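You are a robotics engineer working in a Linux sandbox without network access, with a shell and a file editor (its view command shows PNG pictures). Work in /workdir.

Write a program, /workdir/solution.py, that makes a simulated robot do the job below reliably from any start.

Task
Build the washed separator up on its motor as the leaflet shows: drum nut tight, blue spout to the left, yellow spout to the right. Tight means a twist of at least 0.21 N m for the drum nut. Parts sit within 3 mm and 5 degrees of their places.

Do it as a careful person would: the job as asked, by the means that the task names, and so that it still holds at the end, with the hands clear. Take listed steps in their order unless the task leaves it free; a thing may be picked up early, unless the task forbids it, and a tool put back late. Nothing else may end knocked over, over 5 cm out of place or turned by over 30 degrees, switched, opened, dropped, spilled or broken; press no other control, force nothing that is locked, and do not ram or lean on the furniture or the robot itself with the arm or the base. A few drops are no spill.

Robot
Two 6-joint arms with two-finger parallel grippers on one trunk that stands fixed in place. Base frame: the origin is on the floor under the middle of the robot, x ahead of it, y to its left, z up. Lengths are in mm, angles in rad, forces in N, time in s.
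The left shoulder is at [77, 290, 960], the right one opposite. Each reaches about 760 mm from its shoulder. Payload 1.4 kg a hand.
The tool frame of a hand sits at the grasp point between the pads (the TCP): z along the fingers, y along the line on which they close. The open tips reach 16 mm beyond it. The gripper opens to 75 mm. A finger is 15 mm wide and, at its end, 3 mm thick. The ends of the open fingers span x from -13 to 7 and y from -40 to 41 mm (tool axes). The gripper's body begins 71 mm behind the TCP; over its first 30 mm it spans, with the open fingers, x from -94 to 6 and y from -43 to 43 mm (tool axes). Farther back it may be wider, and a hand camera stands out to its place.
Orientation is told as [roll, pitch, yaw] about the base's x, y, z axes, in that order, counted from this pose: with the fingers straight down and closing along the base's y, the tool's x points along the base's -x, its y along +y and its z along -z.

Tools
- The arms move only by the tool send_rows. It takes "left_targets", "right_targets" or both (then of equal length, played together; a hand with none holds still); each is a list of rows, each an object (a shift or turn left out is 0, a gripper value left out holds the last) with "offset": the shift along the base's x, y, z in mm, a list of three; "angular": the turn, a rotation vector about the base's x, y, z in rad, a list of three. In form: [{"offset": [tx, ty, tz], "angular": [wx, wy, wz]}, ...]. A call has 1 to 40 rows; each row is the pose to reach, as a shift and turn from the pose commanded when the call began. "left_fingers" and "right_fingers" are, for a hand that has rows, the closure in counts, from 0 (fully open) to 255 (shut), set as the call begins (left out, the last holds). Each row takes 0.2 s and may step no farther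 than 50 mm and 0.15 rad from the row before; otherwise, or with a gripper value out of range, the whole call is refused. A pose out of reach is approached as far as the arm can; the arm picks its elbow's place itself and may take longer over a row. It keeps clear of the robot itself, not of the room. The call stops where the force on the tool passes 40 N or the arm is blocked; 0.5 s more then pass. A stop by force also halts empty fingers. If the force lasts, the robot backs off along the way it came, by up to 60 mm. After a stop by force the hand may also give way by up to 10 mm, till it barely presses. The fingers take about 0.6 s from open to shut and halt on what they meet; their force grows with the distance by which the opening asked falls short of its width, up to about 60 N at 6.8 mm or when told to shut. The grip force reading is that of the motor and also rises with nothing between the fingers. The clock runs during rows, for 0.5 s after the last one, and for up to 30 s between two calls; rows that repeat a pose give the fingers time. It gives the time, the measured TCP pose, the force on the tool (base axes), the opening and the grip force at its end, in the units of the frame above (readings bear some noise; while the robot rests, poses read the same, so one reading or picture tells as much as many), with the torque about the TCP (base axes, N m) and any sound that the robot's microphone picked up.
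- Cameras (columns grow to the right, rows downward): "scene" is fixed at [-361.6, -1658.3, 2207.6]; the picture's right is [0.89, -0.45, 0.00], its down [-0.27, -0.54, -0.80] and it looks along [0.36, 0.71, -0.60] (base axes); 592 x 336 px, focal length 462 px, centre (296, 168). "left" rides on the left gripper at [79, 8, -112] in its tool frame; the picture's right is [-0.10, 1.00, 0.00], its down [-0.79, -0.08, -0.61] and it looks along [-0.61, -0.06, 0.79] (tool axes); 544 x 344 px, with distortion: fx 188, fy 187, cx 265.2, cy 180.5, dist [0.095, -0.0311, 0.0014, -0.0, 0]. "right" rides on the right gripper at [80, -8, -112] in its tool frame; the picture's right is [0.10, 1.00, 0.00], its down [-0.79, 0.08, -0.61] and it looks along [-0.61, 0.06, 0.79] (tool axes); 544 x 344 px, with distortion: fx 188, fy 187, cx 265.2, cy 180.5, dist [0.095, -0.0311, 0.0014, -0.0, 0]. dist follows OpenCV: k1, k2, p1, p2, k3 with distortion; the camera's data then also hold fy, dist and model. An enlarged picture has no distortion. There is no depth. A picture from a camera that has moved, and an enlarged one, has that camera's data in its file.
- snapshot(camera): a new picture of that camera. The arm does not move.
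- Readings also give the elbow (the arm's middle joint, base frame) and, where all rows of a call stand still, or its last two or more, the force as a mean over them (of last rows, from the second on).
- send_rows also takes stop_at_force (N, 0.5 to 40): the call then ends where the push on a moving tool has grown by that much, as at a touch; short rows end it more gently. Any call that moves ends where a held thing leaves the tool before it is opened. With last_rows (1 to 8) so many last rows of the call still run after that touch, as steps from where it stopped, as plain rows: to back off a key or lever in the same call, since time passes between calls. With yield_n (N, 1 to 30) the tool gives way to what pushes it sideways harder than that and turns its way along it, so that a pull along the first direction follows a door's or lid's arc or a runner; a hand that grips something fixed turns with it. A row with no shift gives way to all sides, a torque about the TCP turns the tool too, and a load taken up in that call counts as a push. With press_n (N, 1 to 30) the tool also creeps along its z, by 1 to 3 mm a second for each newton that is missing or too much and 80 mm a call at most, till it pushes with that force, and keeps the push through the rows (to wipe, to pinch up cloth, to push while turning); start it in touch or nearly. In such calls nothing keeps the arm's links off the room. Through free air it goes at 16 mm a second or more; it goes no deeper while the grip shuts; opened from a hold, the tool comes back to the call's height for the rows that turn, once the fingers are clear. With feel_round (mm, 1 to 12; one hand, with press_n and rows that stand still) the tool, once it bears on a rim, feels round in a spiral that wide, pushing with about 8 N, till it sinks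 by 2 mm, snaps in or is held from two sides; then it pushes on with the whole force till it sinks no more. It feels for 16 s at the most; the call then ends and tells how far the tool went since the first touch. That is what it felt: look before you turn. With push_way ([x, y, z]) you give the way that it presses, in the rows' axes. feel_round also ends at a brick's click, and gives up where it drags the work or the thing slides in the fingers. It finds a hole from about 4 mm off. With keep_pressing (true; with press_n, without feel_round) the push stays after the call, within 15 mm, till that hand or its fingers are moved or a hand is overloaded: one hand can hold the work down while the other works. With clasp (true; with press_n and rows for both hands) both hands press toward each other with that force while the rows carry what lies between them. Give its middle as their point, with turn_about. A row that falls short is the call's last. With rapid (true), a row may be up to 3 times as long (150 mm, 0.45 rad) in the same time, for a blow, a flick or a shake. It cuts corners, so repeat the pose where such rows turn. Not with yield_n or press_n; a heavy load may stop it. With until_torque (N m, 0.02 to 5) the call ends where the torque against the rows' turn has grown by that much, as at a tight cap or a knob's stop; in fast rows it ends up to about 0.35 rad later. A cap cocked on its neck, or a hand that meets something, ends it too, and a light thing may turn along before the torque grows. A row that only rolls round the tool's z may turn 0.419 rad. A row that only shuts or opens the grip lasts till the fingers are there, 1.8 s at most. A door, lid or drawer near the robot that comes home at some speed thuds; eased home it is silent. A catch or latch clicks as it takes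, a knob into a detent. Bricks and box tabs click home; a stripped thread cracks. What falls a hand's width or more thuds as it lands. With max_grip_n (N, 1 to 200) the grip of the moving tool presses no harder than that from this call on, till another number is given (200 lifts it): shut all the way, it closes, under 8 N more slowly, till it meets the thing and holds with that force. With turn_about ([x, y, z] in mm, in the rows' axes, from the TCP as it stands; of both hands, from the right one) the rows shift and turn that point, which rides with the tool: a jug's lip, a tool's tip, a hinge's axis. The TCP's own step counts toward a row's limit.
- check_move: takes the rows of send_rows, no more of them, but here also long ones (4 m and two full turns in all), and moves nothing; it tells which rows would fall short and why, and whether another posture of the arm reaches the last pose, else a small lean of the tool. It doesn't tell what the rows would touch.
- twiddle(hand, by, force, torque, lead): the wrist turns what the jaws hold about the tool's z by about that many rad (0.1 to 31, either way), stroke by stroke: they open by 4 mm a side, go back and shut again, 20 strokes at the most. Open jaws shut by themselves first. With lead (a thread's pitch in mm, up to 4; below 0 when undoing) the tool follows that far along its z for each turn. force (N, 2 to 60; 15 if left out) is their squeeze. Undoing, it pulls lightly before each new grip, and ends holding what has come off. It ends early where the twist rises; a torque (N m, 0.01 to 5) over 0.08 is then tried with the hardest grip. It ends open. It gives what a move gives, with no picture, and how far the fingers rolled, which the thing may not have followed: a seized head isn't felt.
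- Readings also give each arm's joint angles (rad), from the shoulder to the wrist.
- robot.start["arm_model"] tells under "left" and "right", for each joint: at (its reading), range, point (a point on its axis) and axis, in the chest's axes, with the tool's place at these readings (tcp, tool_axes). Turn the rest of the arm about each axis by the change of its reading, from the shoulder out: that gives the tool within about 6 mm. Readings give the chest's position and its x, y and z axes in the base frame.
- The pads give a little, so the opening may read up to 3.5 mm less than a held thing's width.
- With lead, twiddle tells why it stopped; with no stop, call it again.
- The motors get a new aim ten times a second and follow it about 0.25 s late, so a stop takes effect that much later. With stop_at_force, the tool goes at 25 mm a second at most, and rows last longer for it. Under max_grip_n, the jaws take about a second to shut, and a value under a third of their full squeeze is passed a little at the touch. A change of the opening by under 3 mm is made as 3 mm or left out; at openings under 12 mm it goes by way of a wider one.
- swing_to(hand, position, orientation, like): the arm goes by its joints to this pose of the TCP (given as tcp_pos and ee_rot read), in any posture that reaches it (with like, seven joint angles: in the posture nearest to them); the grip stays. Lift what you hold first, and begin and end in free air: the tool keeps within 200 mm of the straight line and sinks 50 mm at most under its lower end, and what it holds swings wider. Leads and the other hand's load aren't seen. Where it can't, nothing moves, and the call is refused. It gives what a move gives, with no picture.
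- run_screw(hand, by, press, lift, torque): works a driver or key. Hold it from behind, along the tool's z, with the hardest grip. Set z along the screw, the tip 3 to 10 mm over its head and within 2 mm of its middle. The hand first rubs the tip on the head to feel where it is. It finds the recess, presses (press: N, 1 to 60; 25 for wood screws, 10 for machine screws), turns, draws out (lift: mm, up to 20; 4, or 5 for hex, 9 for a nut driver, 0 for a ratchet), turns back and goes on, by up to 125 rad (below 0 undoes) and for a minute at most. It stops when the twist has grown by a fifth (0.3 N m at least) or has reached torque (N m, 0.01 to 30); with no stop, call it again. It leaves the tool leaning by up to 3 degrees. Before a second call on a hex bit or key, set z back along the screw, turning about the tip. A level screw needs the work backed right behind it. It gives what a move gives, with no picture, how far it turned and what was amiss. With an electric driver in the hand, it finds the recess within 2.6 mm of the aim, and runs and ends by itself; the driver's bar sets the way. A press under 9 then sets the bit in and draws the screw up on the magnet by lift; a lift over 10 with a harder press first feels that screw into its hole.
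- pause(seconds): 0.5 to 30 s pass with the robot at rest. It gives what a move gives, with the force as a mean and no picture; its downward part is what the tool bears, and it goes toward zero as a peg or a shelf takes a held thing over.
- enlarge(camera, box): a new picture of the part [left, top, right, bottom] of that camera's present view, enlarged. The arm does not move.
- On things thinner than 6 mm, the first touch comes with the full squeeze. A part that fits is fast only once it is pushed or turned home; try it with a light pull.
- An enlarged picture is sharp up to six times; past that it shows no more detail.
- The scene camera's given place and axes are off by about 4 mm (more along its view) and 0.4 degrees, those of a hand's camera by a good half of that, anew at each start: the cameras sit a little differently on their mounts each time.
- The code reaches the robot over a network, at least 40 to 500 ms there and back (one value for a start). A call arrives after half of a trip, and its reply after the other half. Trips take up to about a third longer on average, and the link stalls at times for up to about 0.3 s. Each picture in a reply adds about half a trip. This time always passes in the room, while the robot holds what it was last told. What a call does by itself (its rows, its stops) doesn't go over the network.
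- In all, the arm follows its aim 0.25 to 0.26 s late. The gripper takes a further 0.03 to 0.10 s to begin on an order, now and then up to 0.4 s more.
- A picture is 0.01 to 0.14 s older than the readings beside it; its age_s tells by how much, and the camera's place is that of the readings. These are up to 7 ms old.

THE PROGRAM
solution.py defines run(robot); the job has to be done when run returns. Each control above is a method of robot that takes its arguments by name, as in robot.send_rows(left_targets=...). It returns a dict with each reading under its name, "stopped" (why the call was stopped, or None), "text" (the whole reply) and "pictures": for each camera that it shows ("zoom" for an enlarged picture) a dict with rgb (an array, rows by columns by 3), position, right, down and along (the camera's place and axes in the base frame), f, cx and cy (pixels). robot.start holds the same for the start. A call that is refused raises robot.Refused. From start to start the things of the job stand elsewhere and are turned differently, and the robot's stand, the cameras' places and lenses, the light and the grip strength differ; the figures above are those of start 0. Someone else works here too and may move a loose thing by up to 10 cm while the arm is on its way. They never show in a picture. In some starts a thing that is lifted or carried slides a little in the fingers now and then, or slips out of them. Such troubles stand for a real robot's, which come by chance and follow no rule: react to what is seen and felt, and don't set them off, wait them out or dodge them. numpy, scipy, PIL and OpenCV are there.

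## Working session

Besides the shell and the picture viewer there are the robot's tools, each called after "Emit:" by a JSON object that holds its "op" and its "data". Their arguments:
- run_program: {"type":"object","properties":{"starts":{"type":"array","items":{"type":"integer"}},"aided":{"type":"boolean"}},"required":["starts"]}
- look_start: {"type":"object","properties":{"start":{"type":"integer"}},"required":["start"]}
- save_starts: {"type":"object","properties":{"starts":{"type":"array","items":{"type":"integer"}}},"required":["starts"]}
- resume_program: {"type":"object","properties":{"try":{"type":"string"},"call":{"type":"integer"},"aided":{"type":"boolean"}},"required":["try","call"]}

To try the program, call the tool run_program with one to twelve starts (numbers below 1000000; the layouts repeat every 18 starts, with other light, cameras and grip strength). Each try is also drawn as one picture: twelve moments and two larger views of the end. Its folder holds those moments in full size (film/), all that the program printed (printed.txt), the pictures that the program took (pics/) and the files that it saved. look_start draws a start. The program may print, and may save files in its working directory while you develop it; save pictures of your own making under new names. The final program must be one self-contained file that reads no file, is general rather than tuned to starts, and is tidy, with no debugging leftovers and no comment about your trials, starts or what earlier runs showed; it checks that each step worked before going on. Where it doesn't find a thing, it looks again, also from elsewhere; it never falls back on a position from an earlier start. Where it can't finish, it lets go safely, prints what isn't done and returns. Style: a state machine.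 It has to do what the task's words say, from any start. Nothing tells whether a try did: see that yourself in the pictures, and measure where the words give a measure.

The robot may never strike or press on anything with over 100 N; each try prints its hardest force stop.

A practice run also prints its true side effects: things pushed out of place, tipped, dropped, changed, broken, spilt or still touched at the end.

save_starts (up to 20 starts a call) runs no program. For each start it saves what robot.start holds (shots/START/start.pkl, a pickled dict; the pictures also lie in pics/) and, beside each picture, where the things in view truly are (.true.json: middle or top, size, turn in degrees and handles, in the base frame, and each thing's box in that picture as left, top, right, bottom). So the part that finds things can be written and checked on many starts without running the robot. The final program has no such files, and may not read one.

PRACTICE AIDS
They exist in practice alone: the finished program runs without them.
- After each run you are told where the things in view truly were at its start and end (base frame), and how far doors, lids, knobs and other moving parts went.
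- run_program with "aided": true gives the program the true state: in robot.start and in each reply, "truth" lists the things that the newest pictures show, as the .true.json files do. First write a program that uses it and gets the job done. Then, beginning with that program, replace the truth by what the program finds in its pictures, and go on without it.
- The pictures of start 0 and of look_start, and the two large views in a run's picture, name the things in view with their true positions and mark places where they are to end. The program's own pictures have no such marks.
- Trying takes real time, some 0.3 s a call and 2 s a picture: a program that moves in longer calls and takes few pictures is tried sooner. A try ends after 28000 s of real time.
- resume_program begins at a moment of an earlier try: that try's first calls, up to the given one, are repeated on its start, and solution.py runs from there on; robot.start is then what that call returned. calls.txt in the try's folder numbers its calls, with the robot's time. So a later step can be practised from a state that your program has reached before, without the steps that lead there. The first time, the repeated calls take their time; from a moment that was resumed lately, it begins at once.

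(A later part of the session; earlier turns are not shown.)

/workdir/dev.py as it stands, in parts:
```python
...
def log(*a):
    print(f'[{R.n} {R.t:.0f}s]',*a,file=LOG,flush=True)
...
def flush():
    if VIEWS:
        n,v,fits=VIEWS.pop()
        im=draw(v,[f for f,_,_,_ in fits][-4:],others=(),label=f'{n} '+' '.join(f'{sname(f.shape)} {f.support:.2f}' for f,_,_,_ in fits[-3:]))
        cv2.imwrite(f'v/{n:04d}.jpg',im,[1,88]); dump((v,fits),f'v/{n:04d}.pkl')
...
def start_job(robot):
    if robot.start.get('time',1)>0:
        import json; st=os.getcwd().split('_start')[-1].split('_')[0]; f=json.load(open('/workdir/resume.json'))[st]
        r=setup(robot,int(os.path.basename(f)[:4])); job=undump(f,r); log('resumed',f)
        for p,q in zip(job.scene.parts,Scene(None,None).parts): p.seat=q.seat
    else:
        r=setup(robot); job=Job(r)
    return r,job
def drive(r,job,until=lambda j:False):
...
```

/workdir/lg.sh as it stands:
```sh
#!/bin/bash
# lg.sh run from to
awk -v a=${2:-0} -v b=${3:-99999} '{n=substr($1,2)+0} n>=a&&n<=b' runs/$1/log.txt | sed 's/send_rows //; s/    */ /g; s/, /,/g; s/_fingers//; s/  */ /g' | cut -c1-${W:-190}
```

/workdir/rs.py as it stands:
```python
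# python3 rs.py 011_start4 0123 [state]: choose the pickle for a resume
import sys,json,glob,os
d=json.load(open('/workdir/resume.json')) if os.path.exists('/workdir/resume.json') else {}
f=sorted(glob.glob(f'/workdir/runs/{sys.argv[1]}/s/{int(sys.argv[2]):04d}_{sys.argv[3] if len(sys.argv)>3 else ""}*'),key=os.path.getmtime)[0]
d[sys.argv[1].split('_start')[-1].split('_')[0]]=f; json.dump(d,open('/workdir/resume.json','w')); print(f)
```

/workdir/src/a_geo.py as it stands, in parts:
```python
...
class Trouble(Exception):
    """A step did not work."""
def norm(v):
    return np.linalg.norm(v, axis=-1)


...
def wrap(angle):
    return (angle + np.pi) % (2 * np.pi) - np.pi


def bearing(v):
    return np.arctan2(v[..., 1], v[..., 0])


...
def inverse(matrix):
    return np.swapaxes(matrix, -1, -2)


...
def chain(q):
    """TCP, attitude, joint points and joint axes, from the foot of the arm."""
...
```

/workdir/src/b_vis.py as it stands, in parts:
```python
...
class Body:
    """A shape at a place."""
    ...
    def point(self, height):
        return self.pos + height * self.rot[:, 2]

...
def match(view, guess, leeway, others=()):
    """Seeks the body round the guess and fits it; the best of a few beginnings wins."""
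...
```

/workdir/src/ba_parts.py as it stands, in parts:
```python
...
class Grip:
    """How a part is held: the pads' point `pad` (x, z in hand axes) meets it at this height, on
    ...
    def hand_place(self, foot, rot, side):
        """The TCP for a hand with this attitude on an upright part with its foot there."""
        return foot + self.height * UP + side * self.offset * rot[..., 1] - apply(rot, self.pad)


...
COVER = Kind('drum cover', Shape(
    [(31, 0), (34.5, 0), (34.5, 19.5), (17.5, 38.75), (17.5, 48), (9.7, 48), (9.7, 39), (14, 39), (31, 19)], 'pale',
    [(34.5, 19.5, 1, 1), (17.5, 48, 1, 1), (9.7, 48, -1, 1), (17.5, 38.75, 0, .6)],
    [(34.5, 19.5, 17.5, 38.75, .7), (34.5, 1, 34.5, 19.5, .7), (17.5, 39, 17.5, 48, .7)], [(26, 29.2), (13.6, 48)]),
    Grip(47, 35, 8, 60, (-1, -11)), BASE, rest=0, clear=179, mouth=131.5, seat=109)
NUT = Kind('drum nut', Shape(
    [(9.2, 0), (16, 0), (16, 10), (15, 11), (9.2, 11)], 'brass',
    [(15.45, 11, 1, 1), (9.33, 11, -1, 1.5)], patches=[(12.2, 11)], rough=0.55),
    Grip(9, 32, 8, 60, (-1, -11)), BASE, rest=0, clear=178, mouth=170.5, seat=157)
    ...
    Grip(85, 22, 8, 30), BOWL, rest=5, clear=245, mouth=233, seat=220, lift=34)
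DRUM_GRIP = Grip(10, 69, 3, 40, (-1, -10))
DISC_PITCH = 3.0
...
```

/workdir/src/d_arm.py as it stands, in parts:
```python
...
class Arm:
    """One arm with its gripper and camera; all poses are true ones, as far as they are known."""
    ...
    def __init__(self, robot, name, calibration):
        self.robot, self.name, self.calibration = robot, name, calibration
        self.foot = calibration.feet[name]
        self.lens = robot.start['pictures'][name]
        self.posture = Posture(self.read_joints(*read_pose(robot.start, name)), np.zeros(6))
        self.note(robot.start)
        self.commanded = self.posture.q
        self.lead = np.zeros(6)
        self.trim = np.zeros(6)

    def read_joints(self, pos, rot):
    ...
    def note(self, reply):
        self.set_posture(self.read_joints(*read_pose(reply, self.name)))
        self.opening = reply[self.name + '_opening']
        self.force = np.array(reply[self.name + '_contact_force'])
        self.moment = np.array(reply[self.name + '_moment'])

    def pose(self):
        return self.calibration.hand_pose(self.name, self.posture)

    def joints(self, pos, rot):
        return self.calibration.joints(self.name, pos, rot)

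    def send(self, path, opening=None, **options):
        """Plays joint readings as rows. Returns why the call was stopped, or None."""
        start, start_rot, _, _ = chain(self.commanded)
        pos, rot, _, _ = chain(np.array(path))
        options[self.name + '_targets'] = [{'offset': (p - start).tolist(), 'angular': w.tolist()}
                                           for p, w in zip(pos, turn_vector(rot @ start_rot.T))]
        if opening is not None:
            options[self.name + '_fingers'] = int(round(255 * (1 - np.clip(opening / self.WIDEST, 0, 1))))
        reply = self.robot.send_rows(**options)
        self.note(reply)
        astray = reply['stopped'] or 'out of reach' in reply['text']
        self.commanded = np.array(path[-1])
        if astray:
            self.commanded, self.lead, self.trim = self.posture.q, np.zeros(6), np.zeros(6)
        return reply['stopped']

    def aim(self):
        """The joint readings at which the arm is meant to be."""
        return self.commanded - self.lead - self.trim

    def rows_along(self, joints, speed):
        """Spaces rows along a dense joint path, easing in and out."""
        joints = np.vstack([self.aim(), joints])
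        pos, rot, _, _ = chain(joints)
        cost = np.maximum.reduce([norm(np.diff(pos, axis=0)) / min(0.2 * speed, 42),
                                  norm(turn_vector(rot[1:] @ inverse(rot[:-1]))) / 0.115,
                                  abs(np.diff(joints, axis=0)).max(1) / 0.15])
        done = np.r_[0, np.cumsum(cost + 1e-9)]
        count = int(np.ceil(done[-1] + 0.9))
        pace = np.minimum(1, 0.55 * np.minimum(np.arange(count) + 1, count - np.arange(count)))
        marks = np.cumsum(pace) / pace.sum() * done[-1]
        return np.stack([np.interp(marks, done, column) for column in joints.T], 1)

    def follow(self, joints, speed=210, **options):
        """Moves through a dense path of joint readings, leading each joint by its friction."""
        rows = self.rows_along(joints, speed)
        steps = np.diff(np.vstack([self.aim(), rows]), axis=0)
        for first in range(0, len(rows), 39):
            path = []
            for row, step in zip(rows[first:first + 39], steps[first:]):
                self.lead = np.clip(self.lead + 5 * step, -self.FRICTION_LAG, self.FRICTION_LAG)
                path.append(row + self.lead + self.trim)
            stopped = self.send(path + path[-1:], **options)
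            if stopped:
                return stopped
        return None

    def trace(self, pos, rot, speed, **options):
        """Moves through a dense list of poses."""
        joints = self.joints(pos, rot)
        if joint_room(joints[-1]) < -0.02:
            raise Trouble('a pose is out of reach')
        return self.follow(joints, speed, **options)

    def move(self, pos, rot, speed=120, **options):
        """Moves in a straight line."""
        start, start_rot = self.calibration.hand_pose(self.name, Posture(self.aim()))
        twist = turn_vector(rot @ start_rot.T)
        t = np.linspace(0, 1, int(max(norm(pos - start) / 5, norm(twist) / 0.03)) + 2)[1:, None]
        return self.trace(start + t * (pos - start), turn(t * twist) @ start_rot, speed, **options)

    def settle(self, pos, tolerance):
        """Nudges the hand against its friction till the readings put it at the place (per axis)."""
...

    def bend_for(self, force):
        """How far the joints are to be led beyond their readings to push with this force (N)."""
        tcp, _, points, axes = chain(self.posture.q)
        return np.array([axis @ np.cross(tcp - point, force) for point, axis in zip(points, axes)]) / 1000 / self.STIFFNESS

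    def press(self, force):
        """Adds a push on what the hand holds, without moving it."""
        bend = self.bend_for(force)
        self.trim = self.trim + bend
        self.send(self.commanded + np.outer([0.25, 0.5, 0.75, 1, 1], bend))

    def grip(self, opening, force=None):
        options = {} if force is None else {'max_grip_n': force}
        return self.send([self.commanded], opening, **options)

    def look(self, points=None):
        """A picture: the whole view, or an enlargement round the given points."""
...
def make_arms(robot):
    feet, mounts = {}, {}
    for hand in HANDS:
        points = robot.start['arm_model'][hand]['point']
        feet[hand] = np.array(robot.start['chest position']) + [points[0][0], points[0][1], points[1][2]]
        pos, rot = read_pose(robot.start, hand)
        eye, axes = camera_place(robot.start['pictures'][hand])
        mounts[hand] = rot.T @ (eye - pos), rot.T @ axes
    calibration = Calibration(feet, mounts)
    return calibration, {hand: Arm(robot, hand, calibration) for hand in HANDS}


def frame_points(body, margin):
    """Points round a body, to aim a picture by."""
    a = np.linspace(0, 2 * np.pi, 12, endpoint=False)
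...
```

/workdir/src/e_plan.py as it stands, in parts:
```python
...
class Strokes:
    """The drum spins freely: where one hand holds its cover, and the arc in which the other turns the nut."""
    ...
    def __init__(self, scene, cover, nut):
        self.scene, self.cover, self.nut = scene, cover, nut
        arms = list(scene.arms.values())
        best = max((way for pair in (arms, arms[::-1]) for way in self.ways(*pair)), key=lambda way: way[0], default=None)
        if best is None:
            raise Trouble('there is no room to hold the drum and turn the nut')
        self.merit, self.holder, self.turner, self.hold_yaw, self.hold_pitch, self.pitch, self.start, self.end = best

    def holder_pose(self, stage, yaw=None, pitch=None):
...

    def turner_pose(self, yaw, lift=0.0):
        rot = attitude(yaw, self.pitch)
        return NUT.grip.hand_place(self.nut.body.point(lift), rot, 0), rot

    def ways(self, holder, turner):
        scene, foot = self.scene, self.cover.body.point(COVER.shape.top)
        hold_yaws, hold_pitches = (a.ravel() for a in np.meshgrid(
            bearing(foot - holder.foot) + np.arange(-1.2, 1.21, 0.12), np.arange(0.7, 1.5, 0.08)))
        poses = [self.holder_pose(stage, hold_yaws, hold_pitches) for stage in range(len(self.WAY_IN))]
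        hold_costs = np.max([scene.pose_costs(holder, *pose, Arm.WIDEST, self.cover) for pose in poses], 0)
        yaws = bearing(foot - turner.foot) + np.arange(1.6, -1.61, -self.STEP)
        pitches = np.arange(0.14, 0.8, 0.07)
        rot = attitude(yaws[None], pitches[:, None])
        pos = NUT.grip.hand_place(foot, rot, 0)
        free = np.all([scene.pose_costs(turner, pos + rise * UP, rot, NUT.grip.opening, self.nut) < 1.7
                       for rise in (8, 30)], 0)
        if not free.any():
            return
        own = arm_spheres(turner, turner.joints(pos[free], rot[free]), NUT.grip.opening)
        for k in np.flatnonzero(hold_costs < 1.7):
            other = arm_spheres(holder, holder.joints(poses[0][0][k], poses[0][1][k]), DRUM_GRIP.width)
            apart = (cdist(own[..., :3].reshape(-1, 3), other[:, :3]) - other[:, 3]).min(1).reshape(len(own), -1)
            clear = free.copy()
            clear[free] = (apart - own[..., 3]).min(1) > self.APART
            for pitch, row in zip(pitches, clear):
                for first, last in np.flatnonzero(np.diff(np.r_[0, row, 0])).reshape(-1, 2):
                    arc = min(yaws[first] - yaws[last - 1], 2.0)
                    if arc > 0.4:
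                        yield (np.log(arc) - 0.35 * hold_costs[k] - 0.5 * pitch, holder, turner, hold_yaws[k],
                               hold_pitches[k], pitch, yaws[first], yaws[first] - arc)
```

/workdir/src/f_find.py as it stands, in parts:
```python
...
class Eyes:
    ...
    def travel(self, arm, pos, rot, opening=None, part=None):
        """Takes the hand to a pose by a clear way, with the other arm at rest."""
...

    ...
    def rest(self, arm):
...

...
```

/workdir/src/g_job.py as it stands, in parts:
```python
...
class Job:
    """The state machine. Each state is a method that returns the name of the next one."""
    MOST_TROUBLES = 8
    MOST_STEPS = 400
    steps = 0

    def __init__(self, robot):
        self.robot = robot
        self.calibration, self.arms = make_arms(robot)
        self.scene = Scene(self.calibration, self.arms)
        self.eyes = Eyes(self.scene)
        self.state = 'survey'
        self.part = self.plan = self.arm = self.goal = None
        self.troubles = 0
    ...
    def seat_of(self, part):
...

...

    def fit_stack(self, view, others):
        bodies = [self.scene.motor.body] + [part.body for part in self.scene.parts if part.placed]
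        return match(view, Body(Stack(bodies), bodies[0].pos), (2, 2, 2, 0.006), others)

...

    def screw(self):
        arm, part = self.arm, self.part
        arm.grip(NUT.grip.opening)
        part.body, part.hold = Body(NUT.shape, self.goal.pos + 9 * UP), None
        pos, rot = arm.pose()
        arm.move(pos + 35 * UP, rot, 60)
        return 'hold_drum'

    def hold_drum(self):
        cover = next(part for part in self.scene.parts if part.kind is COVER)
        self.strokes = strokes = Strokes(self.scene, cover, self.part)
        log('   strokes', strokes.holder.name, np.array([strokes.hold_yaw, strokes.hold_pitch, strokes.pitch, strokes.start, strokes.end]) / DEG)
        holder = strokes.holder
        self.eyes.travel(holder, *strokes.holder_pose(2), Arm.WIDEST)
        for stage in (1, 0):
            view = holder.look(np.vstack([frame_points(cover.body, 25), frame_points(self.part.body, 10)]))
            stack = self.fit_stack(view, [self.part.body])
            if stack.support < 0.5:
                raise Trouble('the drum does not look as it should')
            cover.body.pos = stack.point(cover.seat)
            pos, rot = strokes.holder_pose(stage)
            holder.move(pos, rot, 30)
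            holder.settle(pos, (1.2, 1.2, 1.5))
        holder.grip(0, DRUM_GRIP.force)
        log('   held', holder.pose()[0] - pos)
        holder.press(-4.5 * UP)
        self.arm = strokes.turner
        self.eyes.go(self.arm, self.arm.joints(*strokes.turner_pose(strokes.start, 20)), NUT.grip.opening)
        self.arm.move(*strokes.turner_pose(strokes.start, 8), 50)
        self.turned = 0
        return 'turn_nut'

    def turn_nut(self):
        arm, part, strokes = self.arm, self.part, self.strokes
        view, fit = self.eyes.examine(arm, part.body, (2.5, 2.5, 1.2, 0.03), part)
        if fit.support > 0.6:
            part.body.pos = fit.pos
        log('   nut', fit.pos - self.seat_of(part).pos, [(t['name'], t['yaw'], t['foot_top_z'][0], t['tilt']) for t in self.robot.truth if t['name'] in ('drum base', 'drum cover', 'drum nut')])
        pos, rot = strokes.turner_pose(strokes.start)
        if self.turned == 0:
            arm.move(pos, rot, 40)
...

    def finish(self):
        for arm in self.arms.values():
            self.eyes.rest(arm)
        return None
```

```bash
cd /workdir && cat > nut.sh <<'EOF'
#!/bin/bash
W=${W:-330} ./lg.sh $1 ${2:-0} ${3:-99999} | grep -E ' nut \[|until|strokes|held|STOP' | sed "s/'drum //g; s/{'until_torque': \([0-9.]*\)}/T\1/; s/open \([0-9.]*\) [0-9.]*/o\1/; s/[()']//g; s/-> //; s/the commanded pose is now the measured one//g"
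EOF
chmod +x nut.sh; ./nut.sh 023_start4
```

```text
[345 480s] strokes left [-52.78 81.36 24.06 83.26 -21.02]
[358 503s] held [-0.46 0.38 -2.42]
[362 511s] nut [1.64 2. 8.09] [base,-134.0,817.0,0,cover,-173.0,839.0,0,nut,26.0,896.0,0]
[366 520s] r 18 T0.3 [544.5,-196.2,917.7] F [-1.3,0.2,0.1] M [0.06,-0.06,0.01] o30.9 | O,[540.4,-195.9,841.6],[0.1,0.2,4.0],[-0.11,-0.08,0.0] 
[369 525s] nut [1.6 1.17 7.01] [base,-134.0,817.0,0,cover,-173.0,839.0,0,nut,-78.0,896.0,0]
[375 536s] r 18 T0.3 [542.7,-196.5,918.2] F [-0.7,-1.1,1.8] M [-0.12,0.07,0.05] o30.3 | O,[540.4,-195.9,841.6],[0.4,0.0,3.2],[0.03,-0.12,-0.01] 
[378 541s] nut [1.77 1.23 6.76] [base,-134.0,817.0,0,cover,-173.0,839.0,0,nut,178.0,895.0,0]
[380 548s] r 18 T0.3 [545.0,-196.1,916.4] F [1.1,-0.1,2.5] M [-0.09,-0.05,0.04] o30.9 | O,[540.4,-195.9,841.5],[0.4,-0.6,4.3],[-0.09,-0.13,-0.04] 
[383 553s] nut [1.48 1.37 6.31] [base,-135.0,817.0,0,cover,-173.0,839.0,0,nut,75.0,895.0,0]
[386 561s] r 18 T0.3 [543.4,-198.0,912.7] F [2.4,0.9,0.5] M [-0.06,0.03,0.0] o30.6 | O,[540.3,-196.0,841.6],[-1.2,-0.2,2.8],[-0.01,-0.16,0.0] 
[389 566s] nut [1.67 1.57 5.61] [base,-135.0,817.0,0,cover,-173.0,839.0,0,nut,-30.0,894.0,0]
[391 573s] r 18 T0.3 [544.3,-196.6,911.8] F [-0.4,-0.4,-1.0] M [-0.14,0.01,0.02] o30.6 | O,[540.4,-195.9,841.6],[-0.3,-0.5,3.1],[0.02,-0.07,-0.03] 
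[394 578s] nut [1.58 1.37 5.24] [base,-135.0,817.0,0,cover,-173.0,839.0,0,nut,-133.0,894.0,0]
[396 584s] r 18 T0.3 [543.3,-196.0,910.2] F [-1.4,0.8,-0.2] M [-0.07,0.03,-0.01] o30.6 | O,[540.3,-195.9,841.6],[0.6,0.5,3.0],[0.0,-0.09,0.03] 
[399 590s] nut [1.65 1.24 4.92] [base,-135.0,817.0,0,cover,-173.0,839.0,0,nut,122.0,894.0,0]
[401 596s] r 18 T0.3 [543.7,-196.6,911.7] F [-0.9,0.2,0.9] M [-0.13,0.01,0.04] o30.3 | O,[540.3,-196.0,841.6],[-0.2,-1.0,3.6],[0.02,-0.06,-0.02] 
[404 602s] nut [1.54 1.16 4.52] [base,-135.0,817.0,0,cover,-173.0,839.0,0,nut,21.0,893.0,0]
[406 608s] r 18 T0.3 [543.2,-196.2,911.2] F [0.2,1.3,-0.4] M [-0.18,0.06,0.02] o30.9 | O,[540.3,-196.0,841.6],[0.3,0.6,4.2],[0.07,-0.07,0.01] 
[409 614s] nut [1.59 1.51 4.13] [base,-135.0,817.0,0,cover,-173.0,839.0,0,nut,-83.0,893.0,0]
[411 620s] r 18 T0.3 [543.0,-195.7,911.2] F [-2.4,-1.0,0.2] M [-0.07,0.06,0.05] o30.3 | O,[540.3,-196.0,841.6],[0.9,-1.4,2.7],[-0.08,-0.16,-0.02] 
[414 625s] nut [1.64 1.37 3.73] [base,-135.0,817.0,0,cover,-173.0,839.0,0,nut,173.0,892.0,0]
[416 632s] r 18 T0.3 [544.0,-197.8,910.0] F [-2.9,-1.4,0.9] M [0.01,-0.13,-0.01] o30.9 | O,[540.3,-196.0,841.6],[0.2,-0.9,3.9],[-0.07,-0.04,-0.02] 
[419 637s] nut [1.48 1.96 3.08] [base,-135.0,817.0,0,cover,-173.0,839.0,0,nut,69.0,892.0,0]
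[421 644s] r 18 T0.3 [543.7,-196.4,908.8] F [-0.7,-0.6,0.4] M [-0.16,0.0,0.07] o30.3 | O,[540.3,-196.0,841.6],[-0.4,0.0,4.0],[0.06,-0.09,0.01] 
[424 649s] nut [1.36 1.49 2.66] [base,-135.0,817.0,0,cover,-173.0,839.0,0,nut,-35.0,891.0,0]
[426 655s] r 18 T0.3 [544.3,-196.4,908.0] F [2.7,0.1,0.8] M [-0.04,0.05,0.02] o30.9 | O,[540.3,-196.0,841.6],[0.7,-0.2,3.3],[-0.01,-0.09,-0.03] 
[429 661s] nut [1.29 1.21 2.07] [base,-135.0,817.0,0,cover,-173.0,839.0,0,nut,-139.0,891.0,0]
[431 667s] r 18 T0.3 [543.5,-196.5,907.9] F [1.5,-0.3,0.5] M [-0.14,0.11,-0.02] o30.3 | O,[540.3,-196.0,841.6],[-0.5,-0.3,3.9],[0.04,-0.11,0.02] 
[434 673s] nut [1.22 1.02 2. ] [base,-135.0,817.0,0,cover,-173.0,839.0,0,nut,117.0,891.0,0]
[436 679s] r 18 T0.3 [543.7,-196.8,907.0] F [-0.1,0.2,0.1] M [-0.05,0.01,0.05] o30.9 | O,[540.2,-196.0,841.6],[-0.6,-0.5,3.4],[0.03,-0.07,-0.02] 
[439 685s] nut [1.22 1.07 1.58] [base,-135.0,817.0,0,cover,-173.0,839.0,0,nut,14.0,890.0,0]
[441 691s] r 18 T0.3 [542.7,-196.1,909.4] F [0.7,-0.6,0.6] M [-0.12,0.05,0.02] o30.3 | O,[540.2,-196.0,841.6],[-0.4,-1.2,4.0],[0.08,-0.11,0.02] 
[444 697s] nut [1.31 1.55 0.86] [base,-136.0,817.0,0,cover,-173.0,839.0,0,nut,-91.0,890.0,0]
[446 703s] r 18 T0.3 [543.1,-196.3,907.2] F [-0.3,0.4,0.1] M [-0.07,0.06,0.04] o30.9 | O,[540.2,-196.0,841.5],[0.3,-0.6,3.2],[0.02,-0.02,-0.02] 
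[449 709s] nut [1.41 1.79 0.19] [base,-136.0,817.0,0,cover,-173.0,839.0,0,nut,165.0,889.0,0]
[451 715s] r 18 T0.3 [544.0,-196.3,907.8] F [0.6,-0.1,-0.8] M [-0.05,0.14,0.03] o30.6 | O,[540.2,-196.1,841.6],[0.4,0.4,3.3],[0.0,-0.12,0.01] 
[454 720s] nut [1.65 1.77 0.1 ] [base,-136.0,817.0,0,cover,-173.0,839.0,0,nut,60.0,889.0,0]
[457 728s] r 18 T0.3 [544.0,-196.5,907.4] F [0.0,0.0,-0.8] M [-0.14,0.03,0.04] o30.6 | O,[540.2,-196.1,841.5],[0.5,-0.9,2.7],[0.02,-0.13,0.0] 
[460 734s] nut [ 1.57 1.52 -0.58] [base,-136.0,817.0,0,cover,-173.0,839.0,0,nut,-43.0,888.0,0]
[463 742s] r 18 T0.3 [542.9,-197.2,906.9] F [-1.1,-0.2,-0.1] M [-0.14,0.08,0.02] o30.6 | O,[540.1,-196.1,841.5],[0.1,-0.2,3.6],[0.05,-0.08,-0.02] 
[466 747s] nut [ 1.51 1.72 -0.76] [base,-136.0,817.0,0,cover,-173.0,839.0,0,nut,-147.0,888.0,0]
[468 754s] r 18 T0.3 [543.4,-197.1,906.9] F [-0.8,-1.0,-0.6] M [-0.14,-0.02,0.02] o30.3 | O,[540.1,-196.1,841.5],[0.8,0.3,4.4],[0.06,-0.07,-0.03] 
[471 760s] nut [ 1.48 2.05 -1.62] [base,-136.0,817.0,0,cover,-173.0,839.0,0,nut,112.0,888.0,0]
[473 763s] r 18 T0.3 [546.1,-198.2,902.7] F [-1.2,-0.2,0.2] M [0.02,0.0,-0.03] o32.4 | O,[541.1,-196.3,843.7],[0.5,0.0,-0.1],[-0.03,0.06,0.0] STOP stopped in row 3 right hand: the torque grew by the amount asked;  stopped in row 3 right hand: the torq
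```

```bash
cd /workdir && ls runs/023_start4/s | tail -4; python3 rs.py 023_start4 470 turn_nut; cat > solution.py <<'EOF'
exec(open('/workdir/dev.py').read())
def run(robot):
    r,job=start_job(robot)
    arm,part,st=job.arm,job.part,job.strokes
    def tr(): 
        v=arm.look(frame_points(st.cover.body,25)); 
        s=job.fit_stack(v,[part.body])
        return [(t['name'][5:], t['yaw'], t['foot_top_z'][0], t['tilt']) for t in r.truth if t['name'] in ('drum base', 'drum cover', 'drum nut')]
    log(tr())
    part.body.pos[2]=job.scene.motor.body.pos[2]+157+1.5
    for n in range(5):
        pos,rot=st.turner_pose(st.start); arm.settle(pos,(2,2,1.2)); arm.grip(0,40)
        stop=arm.trace(*st.turner_pose(np.linspace(st.start,st.end,50)),120,until_torque=0.15)
        now=bearing(arm.pose()[1][:,1])-np.pi/2
        log('stroke',now/DEG,tr())
        if stop: break
        arm.grip(48); arm.trace(*st.turner_pose(np.linspace(now,st.start,50)),200)
    h=st.holder; h.note(r.pause(seconds=0.5)); h.commanded=h.posture.q; h.lead=h.lead*0; h.trim=h.trim*0; h.press(-4.5*UP)
    for n in range(16):
        arm.trace(*st.turner_pose(np.linspace(now,now-4*DEG,5)),60); now-=4*DEG
        rep=r.pause(seconds=1.0)
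        log('step',now/DEG,bearing(arm.pose()[1][:,1])/DEG-90,rep['right_moment'],rep['left_moment'],tr() if n%2 else '')
        if now<st.end: break
    flush()
EOF
```

```text
0459_turn_nut_nut.pkl
0465_turn_nut_nut.pkl
0470_turn_nut_nut.pkl
0475_None_nut.pkl
/workdir/runs/023_start4/s/0470_turn_nut_nut.pkl
```

Emit:
{"op": "resume_program", "data": {"try": "023_start4", "call": 470, "aided": true}}

```text
start 4: the program ran to its end; ended at 794 s after 24 calls; force stops 0; side effects: gs seal is still touched; gs cover is still touched; gs nut is still touched; picture: runs/024_start4/film.png
truly, at the start (base frame, mm): drum base middle [396.0, -190.0, 771.0], turned -134.0 degrees; rubber ring middle [591.0, -606.0, 752.0], turned -95.0 degrees; cone disc middle [527.0, -335.0, 758.0], turned -95.0 degrees; cone disc middle [519.0, -422.0, 758.0], turned -95.0 degrees; cone disc middle [511.0, -510.0, 758.0], turned -95.0 degrees; cone disc middle [504.0, -597.0, 758.0], turned -95.0 degrees; cone disc middle [615.0, -342.0, 758.0], turned -95.0 degrees; cone disc middle [607.0, -430.0, 758.0], turned -95.0 degrees; dividing disc middle [599.0, -518.0, 763.0], turned -95.0 degrees; drum cover middle [360.0, -301.0, 754.0], turned 171.0 degrees; skim milk spout middle [376.0, 63.0, 747.0], turned 106.0 degrees; cream spout middle [587.0, -5.0, 755.0], turned 13.0 degrees; float chamber middle [454.0, 316.0, 751.0], turned -12.0 degrees; float middle [340.0, -683.0, 741.0], turned 143.0 degrees; milk bowl middle [644.0, 191.0, 769.0], turned -81.0 degrees; milk plug middle [404.0, -429.0, 780.0], turned -122.0 degrees
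truly, at the end (base frame, mm): drum base middle [545.0, -200.0, 859.0], turned -137.0 degrees; drum cover middle [544.0, -200.0, 863.0], turned -173.0 degrees; skim milk spout middle [376.0, 63.0, 747.0], turned 106.0 degrees; cream spout middle [587.0, -5.0, 755.0], turned 13.0 degrees; float chamber middle [454.0, 316.0, 751.0], turned -12.0 degrees; float middle [340.0, -683.0, 741.0], turned 143.0 degrees; milk bowl middle [644.0, 191.0, 769.0], turned -81.0 degrees; milk plug middle [404.0, -429.0, 780.0], turned -122.0 degrees; plug stand middle [404.0, -429.0, 742.0], turned -122.0 degrees; drying board middle [559.0, -470.0, 750.0], turned -95.0 degrees; leaflet middle [838.0, -435.0, 863.0], turned -92.0 degrees
```

```bash
cd /workdir; W=300 ./lg.sh 024_start4 | grep -v -E 'pause|\] r [0-9] ->' | sed "s/np.float64//g; s/[()']//g"
```

```text
[470 0s] resumed /workdir/runs/023_start4/s/0470_turn_nut_nut.pkl
[471 0s] fit STACK sup 0.62 col 0.61 n 516 at [ 545.9 -200.7 728.8] d [ 1.3 -0.5 -1.4] tilt [-0. 0.2] sd [0.16 0.3 0.1 ]
[471 0s] [base,-136.0,817.0,0,cover,-173.0,839.0,0,nut,112.0,888.0,0]
[473 764s] r 1 {max_grip_n: 40,right: 255} -> [546.9,-199.4,906.4] F [0.6,0.4,0.8] M [0.02,0.13,-0.02] open 30.9 32.7 | O,[540.1,-196.1,841.6],[-0.4,0.5,3.7],[-0.01,-0.09,-0.01] 
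[474 767s] r 18 {until_torque: 0.15} -> [543.7,-197.8,908.0] F [-0.9,-0.1,-1.8] M [0.08,0.0,-0.01] open 30.9 32.5 | O,[540.9,-196.3,843.4],[-0.5,-0.1,1.2],[-0.08,-0.03,0.02] STOP stopped in row 14 right hand: the torque grew by the amount asked; the commanded pose is now the measured one sto
[475 767s] fit STACK sup 0.48 col 0.40 n 498 at [ 544.4 -200.4 729.8] d [-0.3 -0.2 -0.4] tilt [ 0.1 -0.2] sd [0.28 0.2 0.14]
[475 767s] stroke 3.614126864387675 [base,-136.0,817.0,0,cover,-173.0,839.0,0,nut,33.0,887.0,0]
[477 770s] l 5 -> [540.2,-196.2,841.1] F [-0.7,-0.6,4.1] M [-0.06,-0.1,0.07] open 67.8 31.6 | O,[543.7,-198.0,907.9],[0.2,-0.3,0.3],[-0.01,-0.02,-0.03] 
[479 774s] step -0.38587313561232517 1.24629922193904 [0.04,-0.01,0.14] [-0.1,0.03,-0.05] 
[482 776s] fit STACK sup 0.43 col 0.45 n 502 at [ 544.1 -199.7 729.4] d [-0.5 0.6 -0.8] tilt [ 0.1 -0.2] sd [0.3 0.22 0.15]
[482 776s] step -4.385873135612325 -2.3745272676170117 [0.12,-0.03,0.13] [-0.06,-0.03,-0.13] [base,-136.0,817.0,0,cover,-173.0,839.0,0,nut,28.0,887.0,0]
[484 780s] step -8.385873135612327 -6.4689019489312045 [0.06,-0.01,0.12] [-0.05,-0.01,-0.1] 
[487 783s] fit STACK sup 0.39 col 0.30 n 508 at [ 545.1 -200.4 728.7] d [ 0.4 -0.1 -1.5] tilt [-0. 0.2] sd [0.39 0.29 0.17]
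[487 783s] step -12.385873135612325 -11.071069944919927 [0.03,-0.03,0.07] [-0.05,-0.02,-0.05] [base,-136.0,817.0,0,cover,-173.0,839.0,0,nut,27.0,887.0,0]
[489 787s] step -16.385873135612325 -15.38995201042276 [0.09,-0.05,0.0] [-0.07,0.02,0.02] 
[492 790s] fit STACK sup 0.31 col 0.19 n 519 at [ 545.1 -200.6 728.6] d [ 0.5 -0.4 -1.6] tilt [-0.1 0.1] sd [0.55 0.41 0.28]
[492 790s] step -20.385873135612325 -18.215570419745447 [0.04,0.05,0.09] [0.01,-0.04,-0.09] [base,-137.0,817.0,0,cover,-173.0,839.0,0,nut,26.0,887.0,0]
[494 793s] step -24.38587313561232 -22.33218363576809 [0.0,0.03,0.16] [-0.01,-0.05,-0.12] 
```

```bash
cd /workdir && cat > solution.py <<'EOF'
exec(open('/workdir/dev.py').read())
def run(robot):
    r,job=start_job(robot)
    arm,part,st=job.arm,job.part,job.strokes
    def tr(): 
        v=arm.look(frame_points(st.cover.body,25)); 
        return [(t['name'][5:], t['yaw'], t['foot_top_z'][0], t['tilt']) for t in r.truth if t['name'] in ('drum base', 'drum cover', 'drum nut')]
    part.body.pos[2]=job.scene.motor.body.pos[2]+157+1.0
    h=st.holder
    for T in (0.15,0.2,0.25,0.3,0.35,0.45,0.6,0.6):
        pos,rot=st.turner_pose(st.start); arm.settle(pos,(2,2,1.2)); arm.grip(0,200)
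        stop=arm.trace(*st.turner_pose(np.linspace(st.start,st.end,50)),120,until_torque=T)
        now=bearing(arm.pose()[1][:,1])-np.pi/2
        arm.grip(48)
        if stop: h.note(r.pause(seconds=0.5)); h.commanded=h.posture.q; h.lead=h.lead*0; h.trim=h.trim*0; h.press(-4.5*UP)
        arm.trace(*st.turner_pose(np.linspace(now,st.start,50)),200)
        log('stroke',T,(st.start-now)/DEG,tr())
    flush()
EOF
```

```text
(no output)
```

Emit:
{"op": "resume_program", "data": {"try": "023_start4", "call": 470, "aided": true}}

```text
start 4: the program ran to its end; ended at 852 s after 67 calls; force stops 0; side effects: gs seal is still touched; gs cover is still touched; picture: runs/025_start4/film.png
truly, at the start (base frame, mm): drum base middle [396.0, -190.0, 771.0], turned -134.0 degrees; rubber ring middle [591.0, -606.0, 752.0], turned -95.0 degrees; cone disc middle [527.0, -335.0, 758.0], turned -95.0 degrees; cone disc middle [519.0, -422.0, 758.0], turned -95.0 degrees; cone disc middle [511.0, -510.0, 758.0], turned -95.0 degrees; cone disc middle [504.0, -597.0, 758.0], turned -95.0 degrees; cone disc middle [615.0, -342.0, 758.0], turned -95.0 degrees; cone disc middle [607.0, -430.0, 758.0], turned -95.0 degrees; dividing disc middle [599.0, -518.0, 763.0], turned -95.0 degrees; drum cover middle [360.0, -301.0, 754.0], turned 171.0 degrees; skim milk spout middle [376.0, 63.0, 747.0], turned 106.0 degrees; cream spout middle [587.0, -5.0, 755.0], turned 13.0 degrees; float chamber middle [454.0, 316.0, 751.0], turned -12.0 degrees; float middle [340.0, -683.0, 741.0], turned 143.0 degrees; milk bowl middle [644.0, 191.0, 769.0], turned -81.0 degrees; milk plug middle [404.0, -429.0, 780.0], turned -122.0 degrees
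truly, at the end (base frame, mm): drum base middle [544.0, -201.0, 859.0], turned -137.0 degrees; rubber ring middle [544.0, -201.0, 837.0], turned -64.0 degrees; drum cover middle [544.0, -201.0, 863.0], turned -174.0 degrees; skim milk spout middle [376.0, 63.0, 747.0], turned 106.0 degrees; cream spout middle [587.0, -5.0, 755.0], turned 13.0 degrees; float chamber middle [454.0, 316.0, 751.0], turned -12.0 degrees; float middle [340.0, -683.0, 741.0], turned 143.0 degrees; milk bowl middle [644.0, 191.0, 769.0], turned -81.0 degrees; milk plug middle [404.0, -429.0, 780.0], turned -122.0 degrees; drum nut middle [544.0, -201.0, 893.0], turned -4.0 degrees; plug stand middle [404.0, -429.0, 742.0], turned -122.0 degrees; drying board middle [559.0, -470.0, 750.0], turned -95.0 degrees; leaflet middle [838.0, -435.0, 863.0], turned -92.0 degrees
```

```bash
cd /workdir; W=420 ./lg.sh 025_start4 | grep -E 'until|stroke' | sed "s/np.float64//g; s/[()']//g; s/the commanded pose is now the measured one//g"
```

```text
[474 768s] r 18 {until_torque: 0.15} -> [544.3,-197.7,909.4] F [0.9,-0.3,-0.3] M [0.11,-0.01,-0.02] open 30.9 53.7 | O,[540.8,-196.4,843.5],[-0.2,0.0,-0.6],[-0.07,0.0,0.05] STOP stopped in row 14 right hand: the torque grew by the amount asked;  stopped in row 14 right hand: the torque grew by the amount asked; 
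[479 776s] stroke 0.15 77.15029373044338 [base,-136.0,817.0,0,cover,-173.0,839.0,0,nut,35.0,887.0,0]
[483 781s] r 18 {until_torque: 0.2} -> [547.2,-196.7,906.7] F [-1.3,-0.4,-0.3] M [0.04,0.03,-0.1] open 30.0 52.7 | O,[540.9,-196.5,843.5],[0.2,-0.3,-0.4],[-0.09,-0.04,0.06] STOP stopped in row 3 right hand: the torque grew by the amount asked;  stopped in row 3 right hand: the torque grew by the amount asked; 
[488 787s] stroke 0.2 6.16931143870889 [base,-136.0,817.0,0,cover,-172.0,839.0,0,nut,31.0,887.0,0]
[491 792s] r 18 {until_torque: 0.25} -> [547.3,-196.9,906.7] F [-0.2,0.0,-2.1] M [0.03,-0.07,-0.06] open 30.0 51.0 | O,[540.5,-196.7,843.5],[0.3,-1.0,0.9],[-0.03,0.05,0.03] STOP stopped in row 4 right hand: the torque grew by the amount asked;  stopped in row 4 right hand: the torque grew by the amount asked; 
[496 797s] stroke 0.25 11.748614015581712 [base,-136.0,817.0,0,cover,-172.0,839.0,0,nut,26.0,887.0,0]
[498 800s] r 18 {until_torque: 0.3} -> [547.5,-196.9,908.6] F [-3.7,0.5,-2.7] M [-0.03,-0.1,-0.21] open 30.6 54.2 | O,[540.7,-196.3,843.2],[-1.3,-0.7,0.0],[0.02,0.08,0.19] STOP stopped in row 3 right hand: the torque grew by the amount asked;  stopped in row 3 right hand: the torque grew by the amount asked; 
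[503 805s] stroke 0.3 3.8039342543929524 [base,-136.0,817.0,0,cover,-172.0,839.0,0,nut,25.0,887.0,0]
[506 810s] r 18 {until_torque: 0.35} -> [546.6,-197.6,907.9] F [-1.5,0.9,-2.3] M [0.01,-0.03,-0.14] open 30.9 53.9 | O,[541.1,-196.3,843.4],[-0.6,0.9,0.2],[0.01,0.02,0.04] STOP stopped in row 3 right hand: the torque grew by the amount asked;  stopped in row 3 right hand: the torque grew by the amount asked; 
[511 815s] stroke 0.35 6.935515323536023 [base,-136.0,817.0,0,cover,-172.0,839.0,0,nut,17.0,887.0,0]
[515 821s] r 18 {until_torque: 0.45} -> [546.3,-196.3,909.7] F [-0.9,-0.4,-0.5] M [-0.05,0.0,0.14] open 30.3 53.4 | O,[540.6,-196.1,843.2],[1.1,-0.5,0.4],[0.03,-0.01,-0.16] STOP stopped in row 4 right hand: the torque grew by the amount asked;  stopped in row 4 right hand: the torque grew by the amount asked; 
[520 826s] stroke 0.45 10.890285794768216 [base,-137.0,817.0,0,cover,-173.0,839.0,0,nut,4.0,887.0,0]
[523 832s] r 18 {until_torque: 0.6} -> [546.5,-195.6,906.7] F [-0.4,0.4,-0.7] M [0.01,-0.01,-0.05] open 30.0 52.3 | O,[540.5,-196.5,843.3],[0.4,-0.5,-0.8],[-0.05,0.03,-0.03] STOP stopped in row 5 right hand: the torque grew by the amount asked;  stopped in row 5 right hand: the torque grew by the amount asked; 
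[528 837s] stroke 0.6 18.90968314423995 [base,-137.0,817.0,0,cover,-174.0,839.0,0,nut,-7.0,887.0,0]
[532 845s] r 18 {until_torque: 0.6} -> [557.0,-187.2,917.1] F [-0.8,0.7,-0.1] M [0.04,-0.02,0.01] open 0.0 38.6 | O,[540.7,-197.1,843.4],[0.2,-1.1,0.2],[-0.05,0.0,0.04] STOP stopped in row 9 right hand: the held thing left the tool;  stopped in row 9 right hand: the held thing left the tool; 
[537 852s] stroke 0.6 48.65918721960172 [base,-137.0,816.0,1,cover,-174.0,838.0,1,nut,-4.0,887.0,1]
```

```bash
cd /workdir && python3 - <<'EOF'
s=open('src/d_arm.py').read()
s=s.replace("""        reply = self.robot.send_rows(**options)
        self.note(reply)
        astray = reply['stopped'] or 'out of reach' in reply['text']
        self.commanded = np.array(path[-1])
        if astray:
            self.commanded, self.lead, self.trim = self.posture.q, np.zeros(6), np.zeros(6)
        return reply['stopped']
""","""        reply = self.robot.send_rows(**options)
        self.commanded = np.array(path[-1])
        for arm in (self, self.other):
            arm.note(reply)
            if reply['stopped'] or arm is self and 'out of reach' in reply['text']:
                arm.relax()
        return reply['stopped']

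    def relax(self):
        \"\"\"After a stop the robot takes the measured pose for the commanded one.\"\"\"
        self.commanded, self.lead, self.trim, self.push = self.posture.q, np.zeros(6), np.zeros(6), np.zeros(6)
""")
s=s.replace("""        self.commanded = self.posture.q
        self.lead = np.zeros(6)
        self.trim = np.zeros(6)
""","""        self.relax()
        self.other = None
""")
s=s.replace("return self.commanded - self.lead - self.trim","return self.commanded - self.lead - self.trim - self.push")
s=s.replace("path.append(row + self.lead + self.trim)","path.append(row + self.lead + self.trim + self.push)")
a=s.index("    def bend_for(self"); b=s.index("    def grip(self")
s=s[:a]+'''    def press(self, force):
        """Bears straight down with this force (N), by leading each soft joint as far as its share needs."""
        tcp, _, points, axes = chain(self.posture.q)
        torques = np.array([axis @ np.cross(tcp - point, -force * UP) for point, axis in zip(points, axes)]) / 1000
        change, self.push = torques / self.STIFFNESS - self.push, torques / self.STIFFNESS
        if abs(change).max() > 0.002:
            self.send(self.commanded + np.outer([0.25, 0.5, 0.75, 1, 1], change))

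'''+s[b:]
s=s.replace("""    return calibration, {hand: Arm(robot, hand, calibration) for hand in HANDS}""","""    left, right = (Arm(robot, hand, calibration) for hand in HANDS)
    left.other, right.other = right, left
    return calibration, {'left': left, 'right': right}""")
open('src/d_arm.py','w').write(s)

s=open('src/ba_parts.py').read()
s=s.replace("DRUM_GRIP = Grip(10, 69, 3, 40, (-1, -10))","HARDEST = 200\nDRUM_GRIP = Grip(11, 69, 3, HARDEST, (-1, -10))\nTURNING_GRIP = Grip(10.5, 32, 8, HARDEST, (-1, -11))\nTHREAD_LEAD = 1.5")
open('src/ba_parts.py','w').write(s)

s=open('src/e_plan.py').read()
s=s.replace("""        return NUT.grip.hand_place(self.nut.body.point(lift), rot, 0), rot""","""        return TURNING_GRIP.hand_place(self.seat + lift * UP, rot, 0), rot""")
s=s.replace("""        self.scene, self.cover, self.nut = scene, cover, nut
""","""        self.scene, self.cover, self.nut = scene, cover, nut
        self.seat = cover.body.point(COVER.shape.top)
""")
s=s.replace("scene, foot = self.scene, self.cover.body.point(COVER.shape.top)","scene, foot = self.scene, self.seat")
s=s.replace("""        pos = NUT.grip.hand_place(foot, rot, 0)
        free""","""        pos = TURNING_GRIP.hand_place(foot, rot, 0)
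        free""")
s=s.replace("for rise in (8, 30)], 0)","for rise in (3, 32)], 0)")
open('src/e_plan.py','w').write(s)

s=open('src/g_job.py').read()
a=s.index("    def screw(self):"); b=s.index("    def finish(")
s=s[:a]+'''    def screw(self):
        arm, part = self.arm, self.part
        arm.grip(NUT.grip.opening)
        part.body, part.hold = Body(NUT.shape, self.goal.pos + 9 * UP), None
        pos, rot = arm.pose()
        arm.move(pos + 35 * UP, rot, 60)
        return 'hold_drum'

    def hold_drum(self):
        """One hand takes the drum by its cover, the other comes over the nut."""
        cover = next(part for part in self.scene.parts if part.kind is COVER)
        self.strokes = strokes = Strokes(self.scene, cover, self.part)
        log('   strokes', strokes.holder.name, np.array([strokes.hold_yaw, strokes.hold_pitch, strokes.pitch, strokes.start, strokes.end]) / DEG)
        holder, self.arm = strokes.holder, strokes.turner
        self.eyes.travel(holder, *strokes.holder_pose(2), Arm.WIDEST)
        for stage in (1, 0):
            view = holder.look(np.vstack([frame_points(cover.body, 25), frame_points(self.part.body, 10)]))
            stack = self.fit_stack(view, [self.part.body], 4)
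            if stack.support < 0.5:
                raise Trouble('the drum does not look as it should')
            cover.body.pos = stack.point(cover.seat)
            pos, rot = strokes.holder_pose(stage)
            holder.move(pos, rot, 30)
            holder.settle(pos, (1.5, 1.5, 2))
        holder.grip(0, DRUM_GRIP.force)
        if abs(holder.opening - DRUM_GRIP.width + 1) > 3:
            raise Trouble('the drum is not in the hand')
        holder.press(self.BEARING)
        self.eyes.go(self.arm, self.arm.joints(*strokes.turner_pose(strokes.start, 28)), TURNING_GRIP.opening)
        self.sight_nut()
        self.arm.move(*strokes.turner_pose(strokes.start), 40)
        self.turned, self.twists, self.misses = 0.0, list(self.TWISTS), 0
        return 'turn_nut'

    def sight_nut(self):
        """Finds the nut's seat anew with the turning hand's camera, and tells how high over it the nut is."""
        nut, strokes = self.part, self.strokes
        view = self.arm.look(np.vstack([frame_points(nut.body, 10), frame_points(self.scene.motor.body, 0)[:24]]))
        fit, stack = match(view, nut.body, (2.5, 2.5, 3, 0.03)), self.fit_stack(view, [nut.body])
        log('   nut', fit.pos - stack.point(nut.seat), [(t['name'], t['yaw'], t['foot_top_z'][0], t['tilt']) for t in self.robot.truth or [] if t['name'] in ('drum base', 'drum cover', 'drum nut')])
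        if fit.support < 0.5:
            raise Trouble('the drum nut is not to be seen on the drum')
        if stack.support > 0.45:
            strokes.seat = stack.point(nut.seat)
        nut.body.pos, strokes.seat[:2] = fit.pos, fit.pos[:2]
        return fit.pos[2] - strokes.seat[2]

    def turn_nut(self):
        """One stroke. The twists are asked for in turn, and each counts when the stroke ends on it."""
        arm, strokes = self.arm, self.strokes
        arm.settle(strokes.turner_pose(strokes.start)[0], (3, 3, 1.5))
        arm.grip(0, TURNING_GRIP.force)
        on_nut, stopped = -3.5 < arm.opening - TURNING_GRIP.width < -0.4, None
        if on_nut:
            yaws = np.linspace(strokes.start, strokes.end, 50)
            stopped = arm.trace(*strokes.turner_pose(yaws, -0.5), 200, until_torque=self.twists[0],
                                pace=1.2 if len(self.twists) == len(self.TWISTS) else 0.6)
            on_nut = -3.5 < arm.opening - TURNING_GRIP.width < -0.4
        too_low = arm.opening > TURNING_GRIP.width - 1
        arm.grip(TURNING_GRIP.opening)
        strokes.holder.press(self.BEARING)
        reached = strokes.start - wrap(strokes.start - bearing(arm.pose()[1][:, 1]) + np.pi / 2)
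        self.turned += strokes.start - reached
        arm.trace(*strokes.turner_pose(np.linspace(reached, strokes.start, 50)), 200, pace=1.2)
        if not on_nut:
            self.misses += 1
            strokes.seat[2] += 1.5 if too_low else -1.5
        elif stopped and 'torque' in stopped:
            if self.sight_nut() > 3.5:
                self.misses += 1
            else:
                self.twists.pop(0)
        elif len(self.twists) < len(self.TWISTS):
            self.twists = [0.8 * twist for twist in self.twists]
        if not self.twists:
            return 'leave_drum'
        if self.misses > 5 or self.turned > 2 * np.pi * 15 / THREAD_LEAD or self.twists[-1] < 0.24:
            raise Trouble('the drum nut does not get tight')
        return 'turn_nut'

    def leave_drum(self):
        self.let_drum_go()
        self.part.body, self.part.placed = self.seat_of(self.part), True
        return 'choose'

    def let_drum_go(self):
        strokes, self.strokes = self.strokes, None
        holder, turner = strokes.holder, strokes.turner
        pos, rot = turner.pose()
        if norm(pos - strokes.seat) < 40:
            turner.grip(TURNING_GRIP.opening)
            turner.move(pos + 28 * UP, rot, 50)
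        self.eyes.rest(turner)
        holder.press(0)
        holder.grip(Arm.WIDEST)
        for stage in (1, 2):
            holder.move(*strokes.holder_pose(stage), 40)

'''+s[b:]
s=s.replace("""    def fit_stack(self, view, others):""","""    def fit_stack(self, view, others, leeway=2.0):""").replace("(2, 2, 2, 0.006), others)","(leeway, leeway, leeway, 0.003 * leeway), others)")
s=s.replace("    steps = 0\n","    BEARING = 4.5\n    TWISTS = (0.2, 0.42, 0.42)\n    steps = 0\n")
open('src/g_job.py','w').write(s)
s=open('src/d_arm.py').read()
s=s.replace("def rows_along(self, joints, speed):","def rows_along(self, joints, speed, pace):").replace("inverse(rot[:-1]))) / 0.115,","inverse(rot[:-1]))) / (0.115 * pace),")
s=s.replace("""        pace = np.minimum(1, 0.55 * np.minimum(np.arange(count) + 1, count - np.arange(count)))
        marks = np.cumsum(pace) / pace.sum() * done[-1]""","""        ease = np.minimum(1, 0.55 * np.minimum(np.arange(count) + 1, count - np.arange(count)))
        marks = np.cumsum(ease) / ease.sum() * done[-1]""")
s=s.replace("def follow(self, joints, speed=210, **options):","def follow(self, joints, speed=210, pace=1.0, **options):").replace("self.rows_along(joints, speed)","self.rows_along(joints, speed, pace)")
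open('src/d_arm.py','w').write(s)
EOF
sed -i 's/pace=1.2/pace=1.12/g' src/g_job.py
cat > solution.py <<'EOF'
exec(open('/workdir/dev.py').read())
def run(robot):
    r,job=start_job(robot)
    L,Rr=job.arms.values(); L.other,Rr.other=Rr,L
    for a in (L,Rr): a.push=np.zeros(6)
    h=job.strokes.holder; c=h.commanded
    tcp, _, points, axes = chain(h.posture.q)
    h.push=np.array([axis @ np.cross(tcp - point, -4.5 * UP) for point, axis in zip(points, axes)]) / 1000/h.STIFFNESS; h.trim=h.trim-h.push
    job.strokes.seat=job.scene.motor.body.point(157); job.twists=list(job.TWISTS); job.misses=0; job.turned=0; job.sight_nut()
    drive(r,job)
EOF
```

```text
(no output)
```

Emit:
{"op": "resume_program", "data": {"try": "023_start4", "call": 470, "aided": true}}

```text
start 4: the program ran to its end; ended at 855 s after 54 calls; force stops 0; side effects: gs skim is still touched; picture: runs/026_start4/film.png
truly, at the start (base frame, mm): drum base middle [396.0, -190.0, 771.0], turned -134.0 degrees; rubber ring middle [591.0, -606.0, 752.0], turned -95.0 degrees; cone disc middle [527.0, -335.0, 758.0], turned -95.0 degrees; cone disc middle [519.0, -422.0, 758.0], turned -95.0 degrees; cone disc middle [511.0, -510.0, 758.0], turned -95.0 degrees; cone disc middle [504.0, -597.0, 758.0], turned -95.0 degrees; cone disc middle [615.0, -342.0, 758.0], turned -95.0 degrees; cone disc middle [607.0, -430.0, 758.0], turned -95.0 degrees; dividing disc middle [599.0, -518.0, 763.0], turned -95.0 degrees; drum cover middle [360.0, -301.0, 754.0], turned 171.0 degrees; skim milk spout middle [376.0, 63.0, 747.0], turned 106.0 degrees; cream spout middle [587.0, -5.0, 755.0], turned 13.0 degrees; float chamber middle [454.0, 316.0, 751.0], turned -12.0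 degrees; float middle [340.0, -683.0, 741.0], turned 143.0 degrees; milk bowl middle [644.0, 191.0, 769.0], turned -81.0 degrees; milk plug middle [404.0, -429.0, 780.0], turned -122.0 degrees
truly, at the end (base frame, mm): drum base middle [545.0, -200.0, 858.0], turned -137.0 degrees; rubber ring middle [545.0, -201.0, 837.0], turned -63.0 degrees; drum cover middle [544.0, -200.0, 863.0], turned -173.0 degrees; skim milk spout middle [366.0, -161.0, 747.0], turned 103.0 degrees; cream spout middle [587.0, -5.0, 755.0], turned 13.0 degrees; float chamber middle [454.0, 316.0, 751.0], turned -12.0 degrees; float middle [340.0, -683.0, 741.0], turned 143.0 degrees; milk bowl middle [644.0, 191.0, 769.0], turned -81.0 degrees; milk plug middle [404.0, -429.0, 780.0], turned -122.0 degrees; drum nut middle [545.0, -200.0, 893.0], turned 7.0 degrees; plug stand middle [404.0, -429.0, 742.0], turned -122.0 degrees; drying board middle [559.0, -470.0, 750.0], turned -95.0 degrees
Trouble in state insert: the blue spout does not go home
ended in None blue spout 524 calls
```

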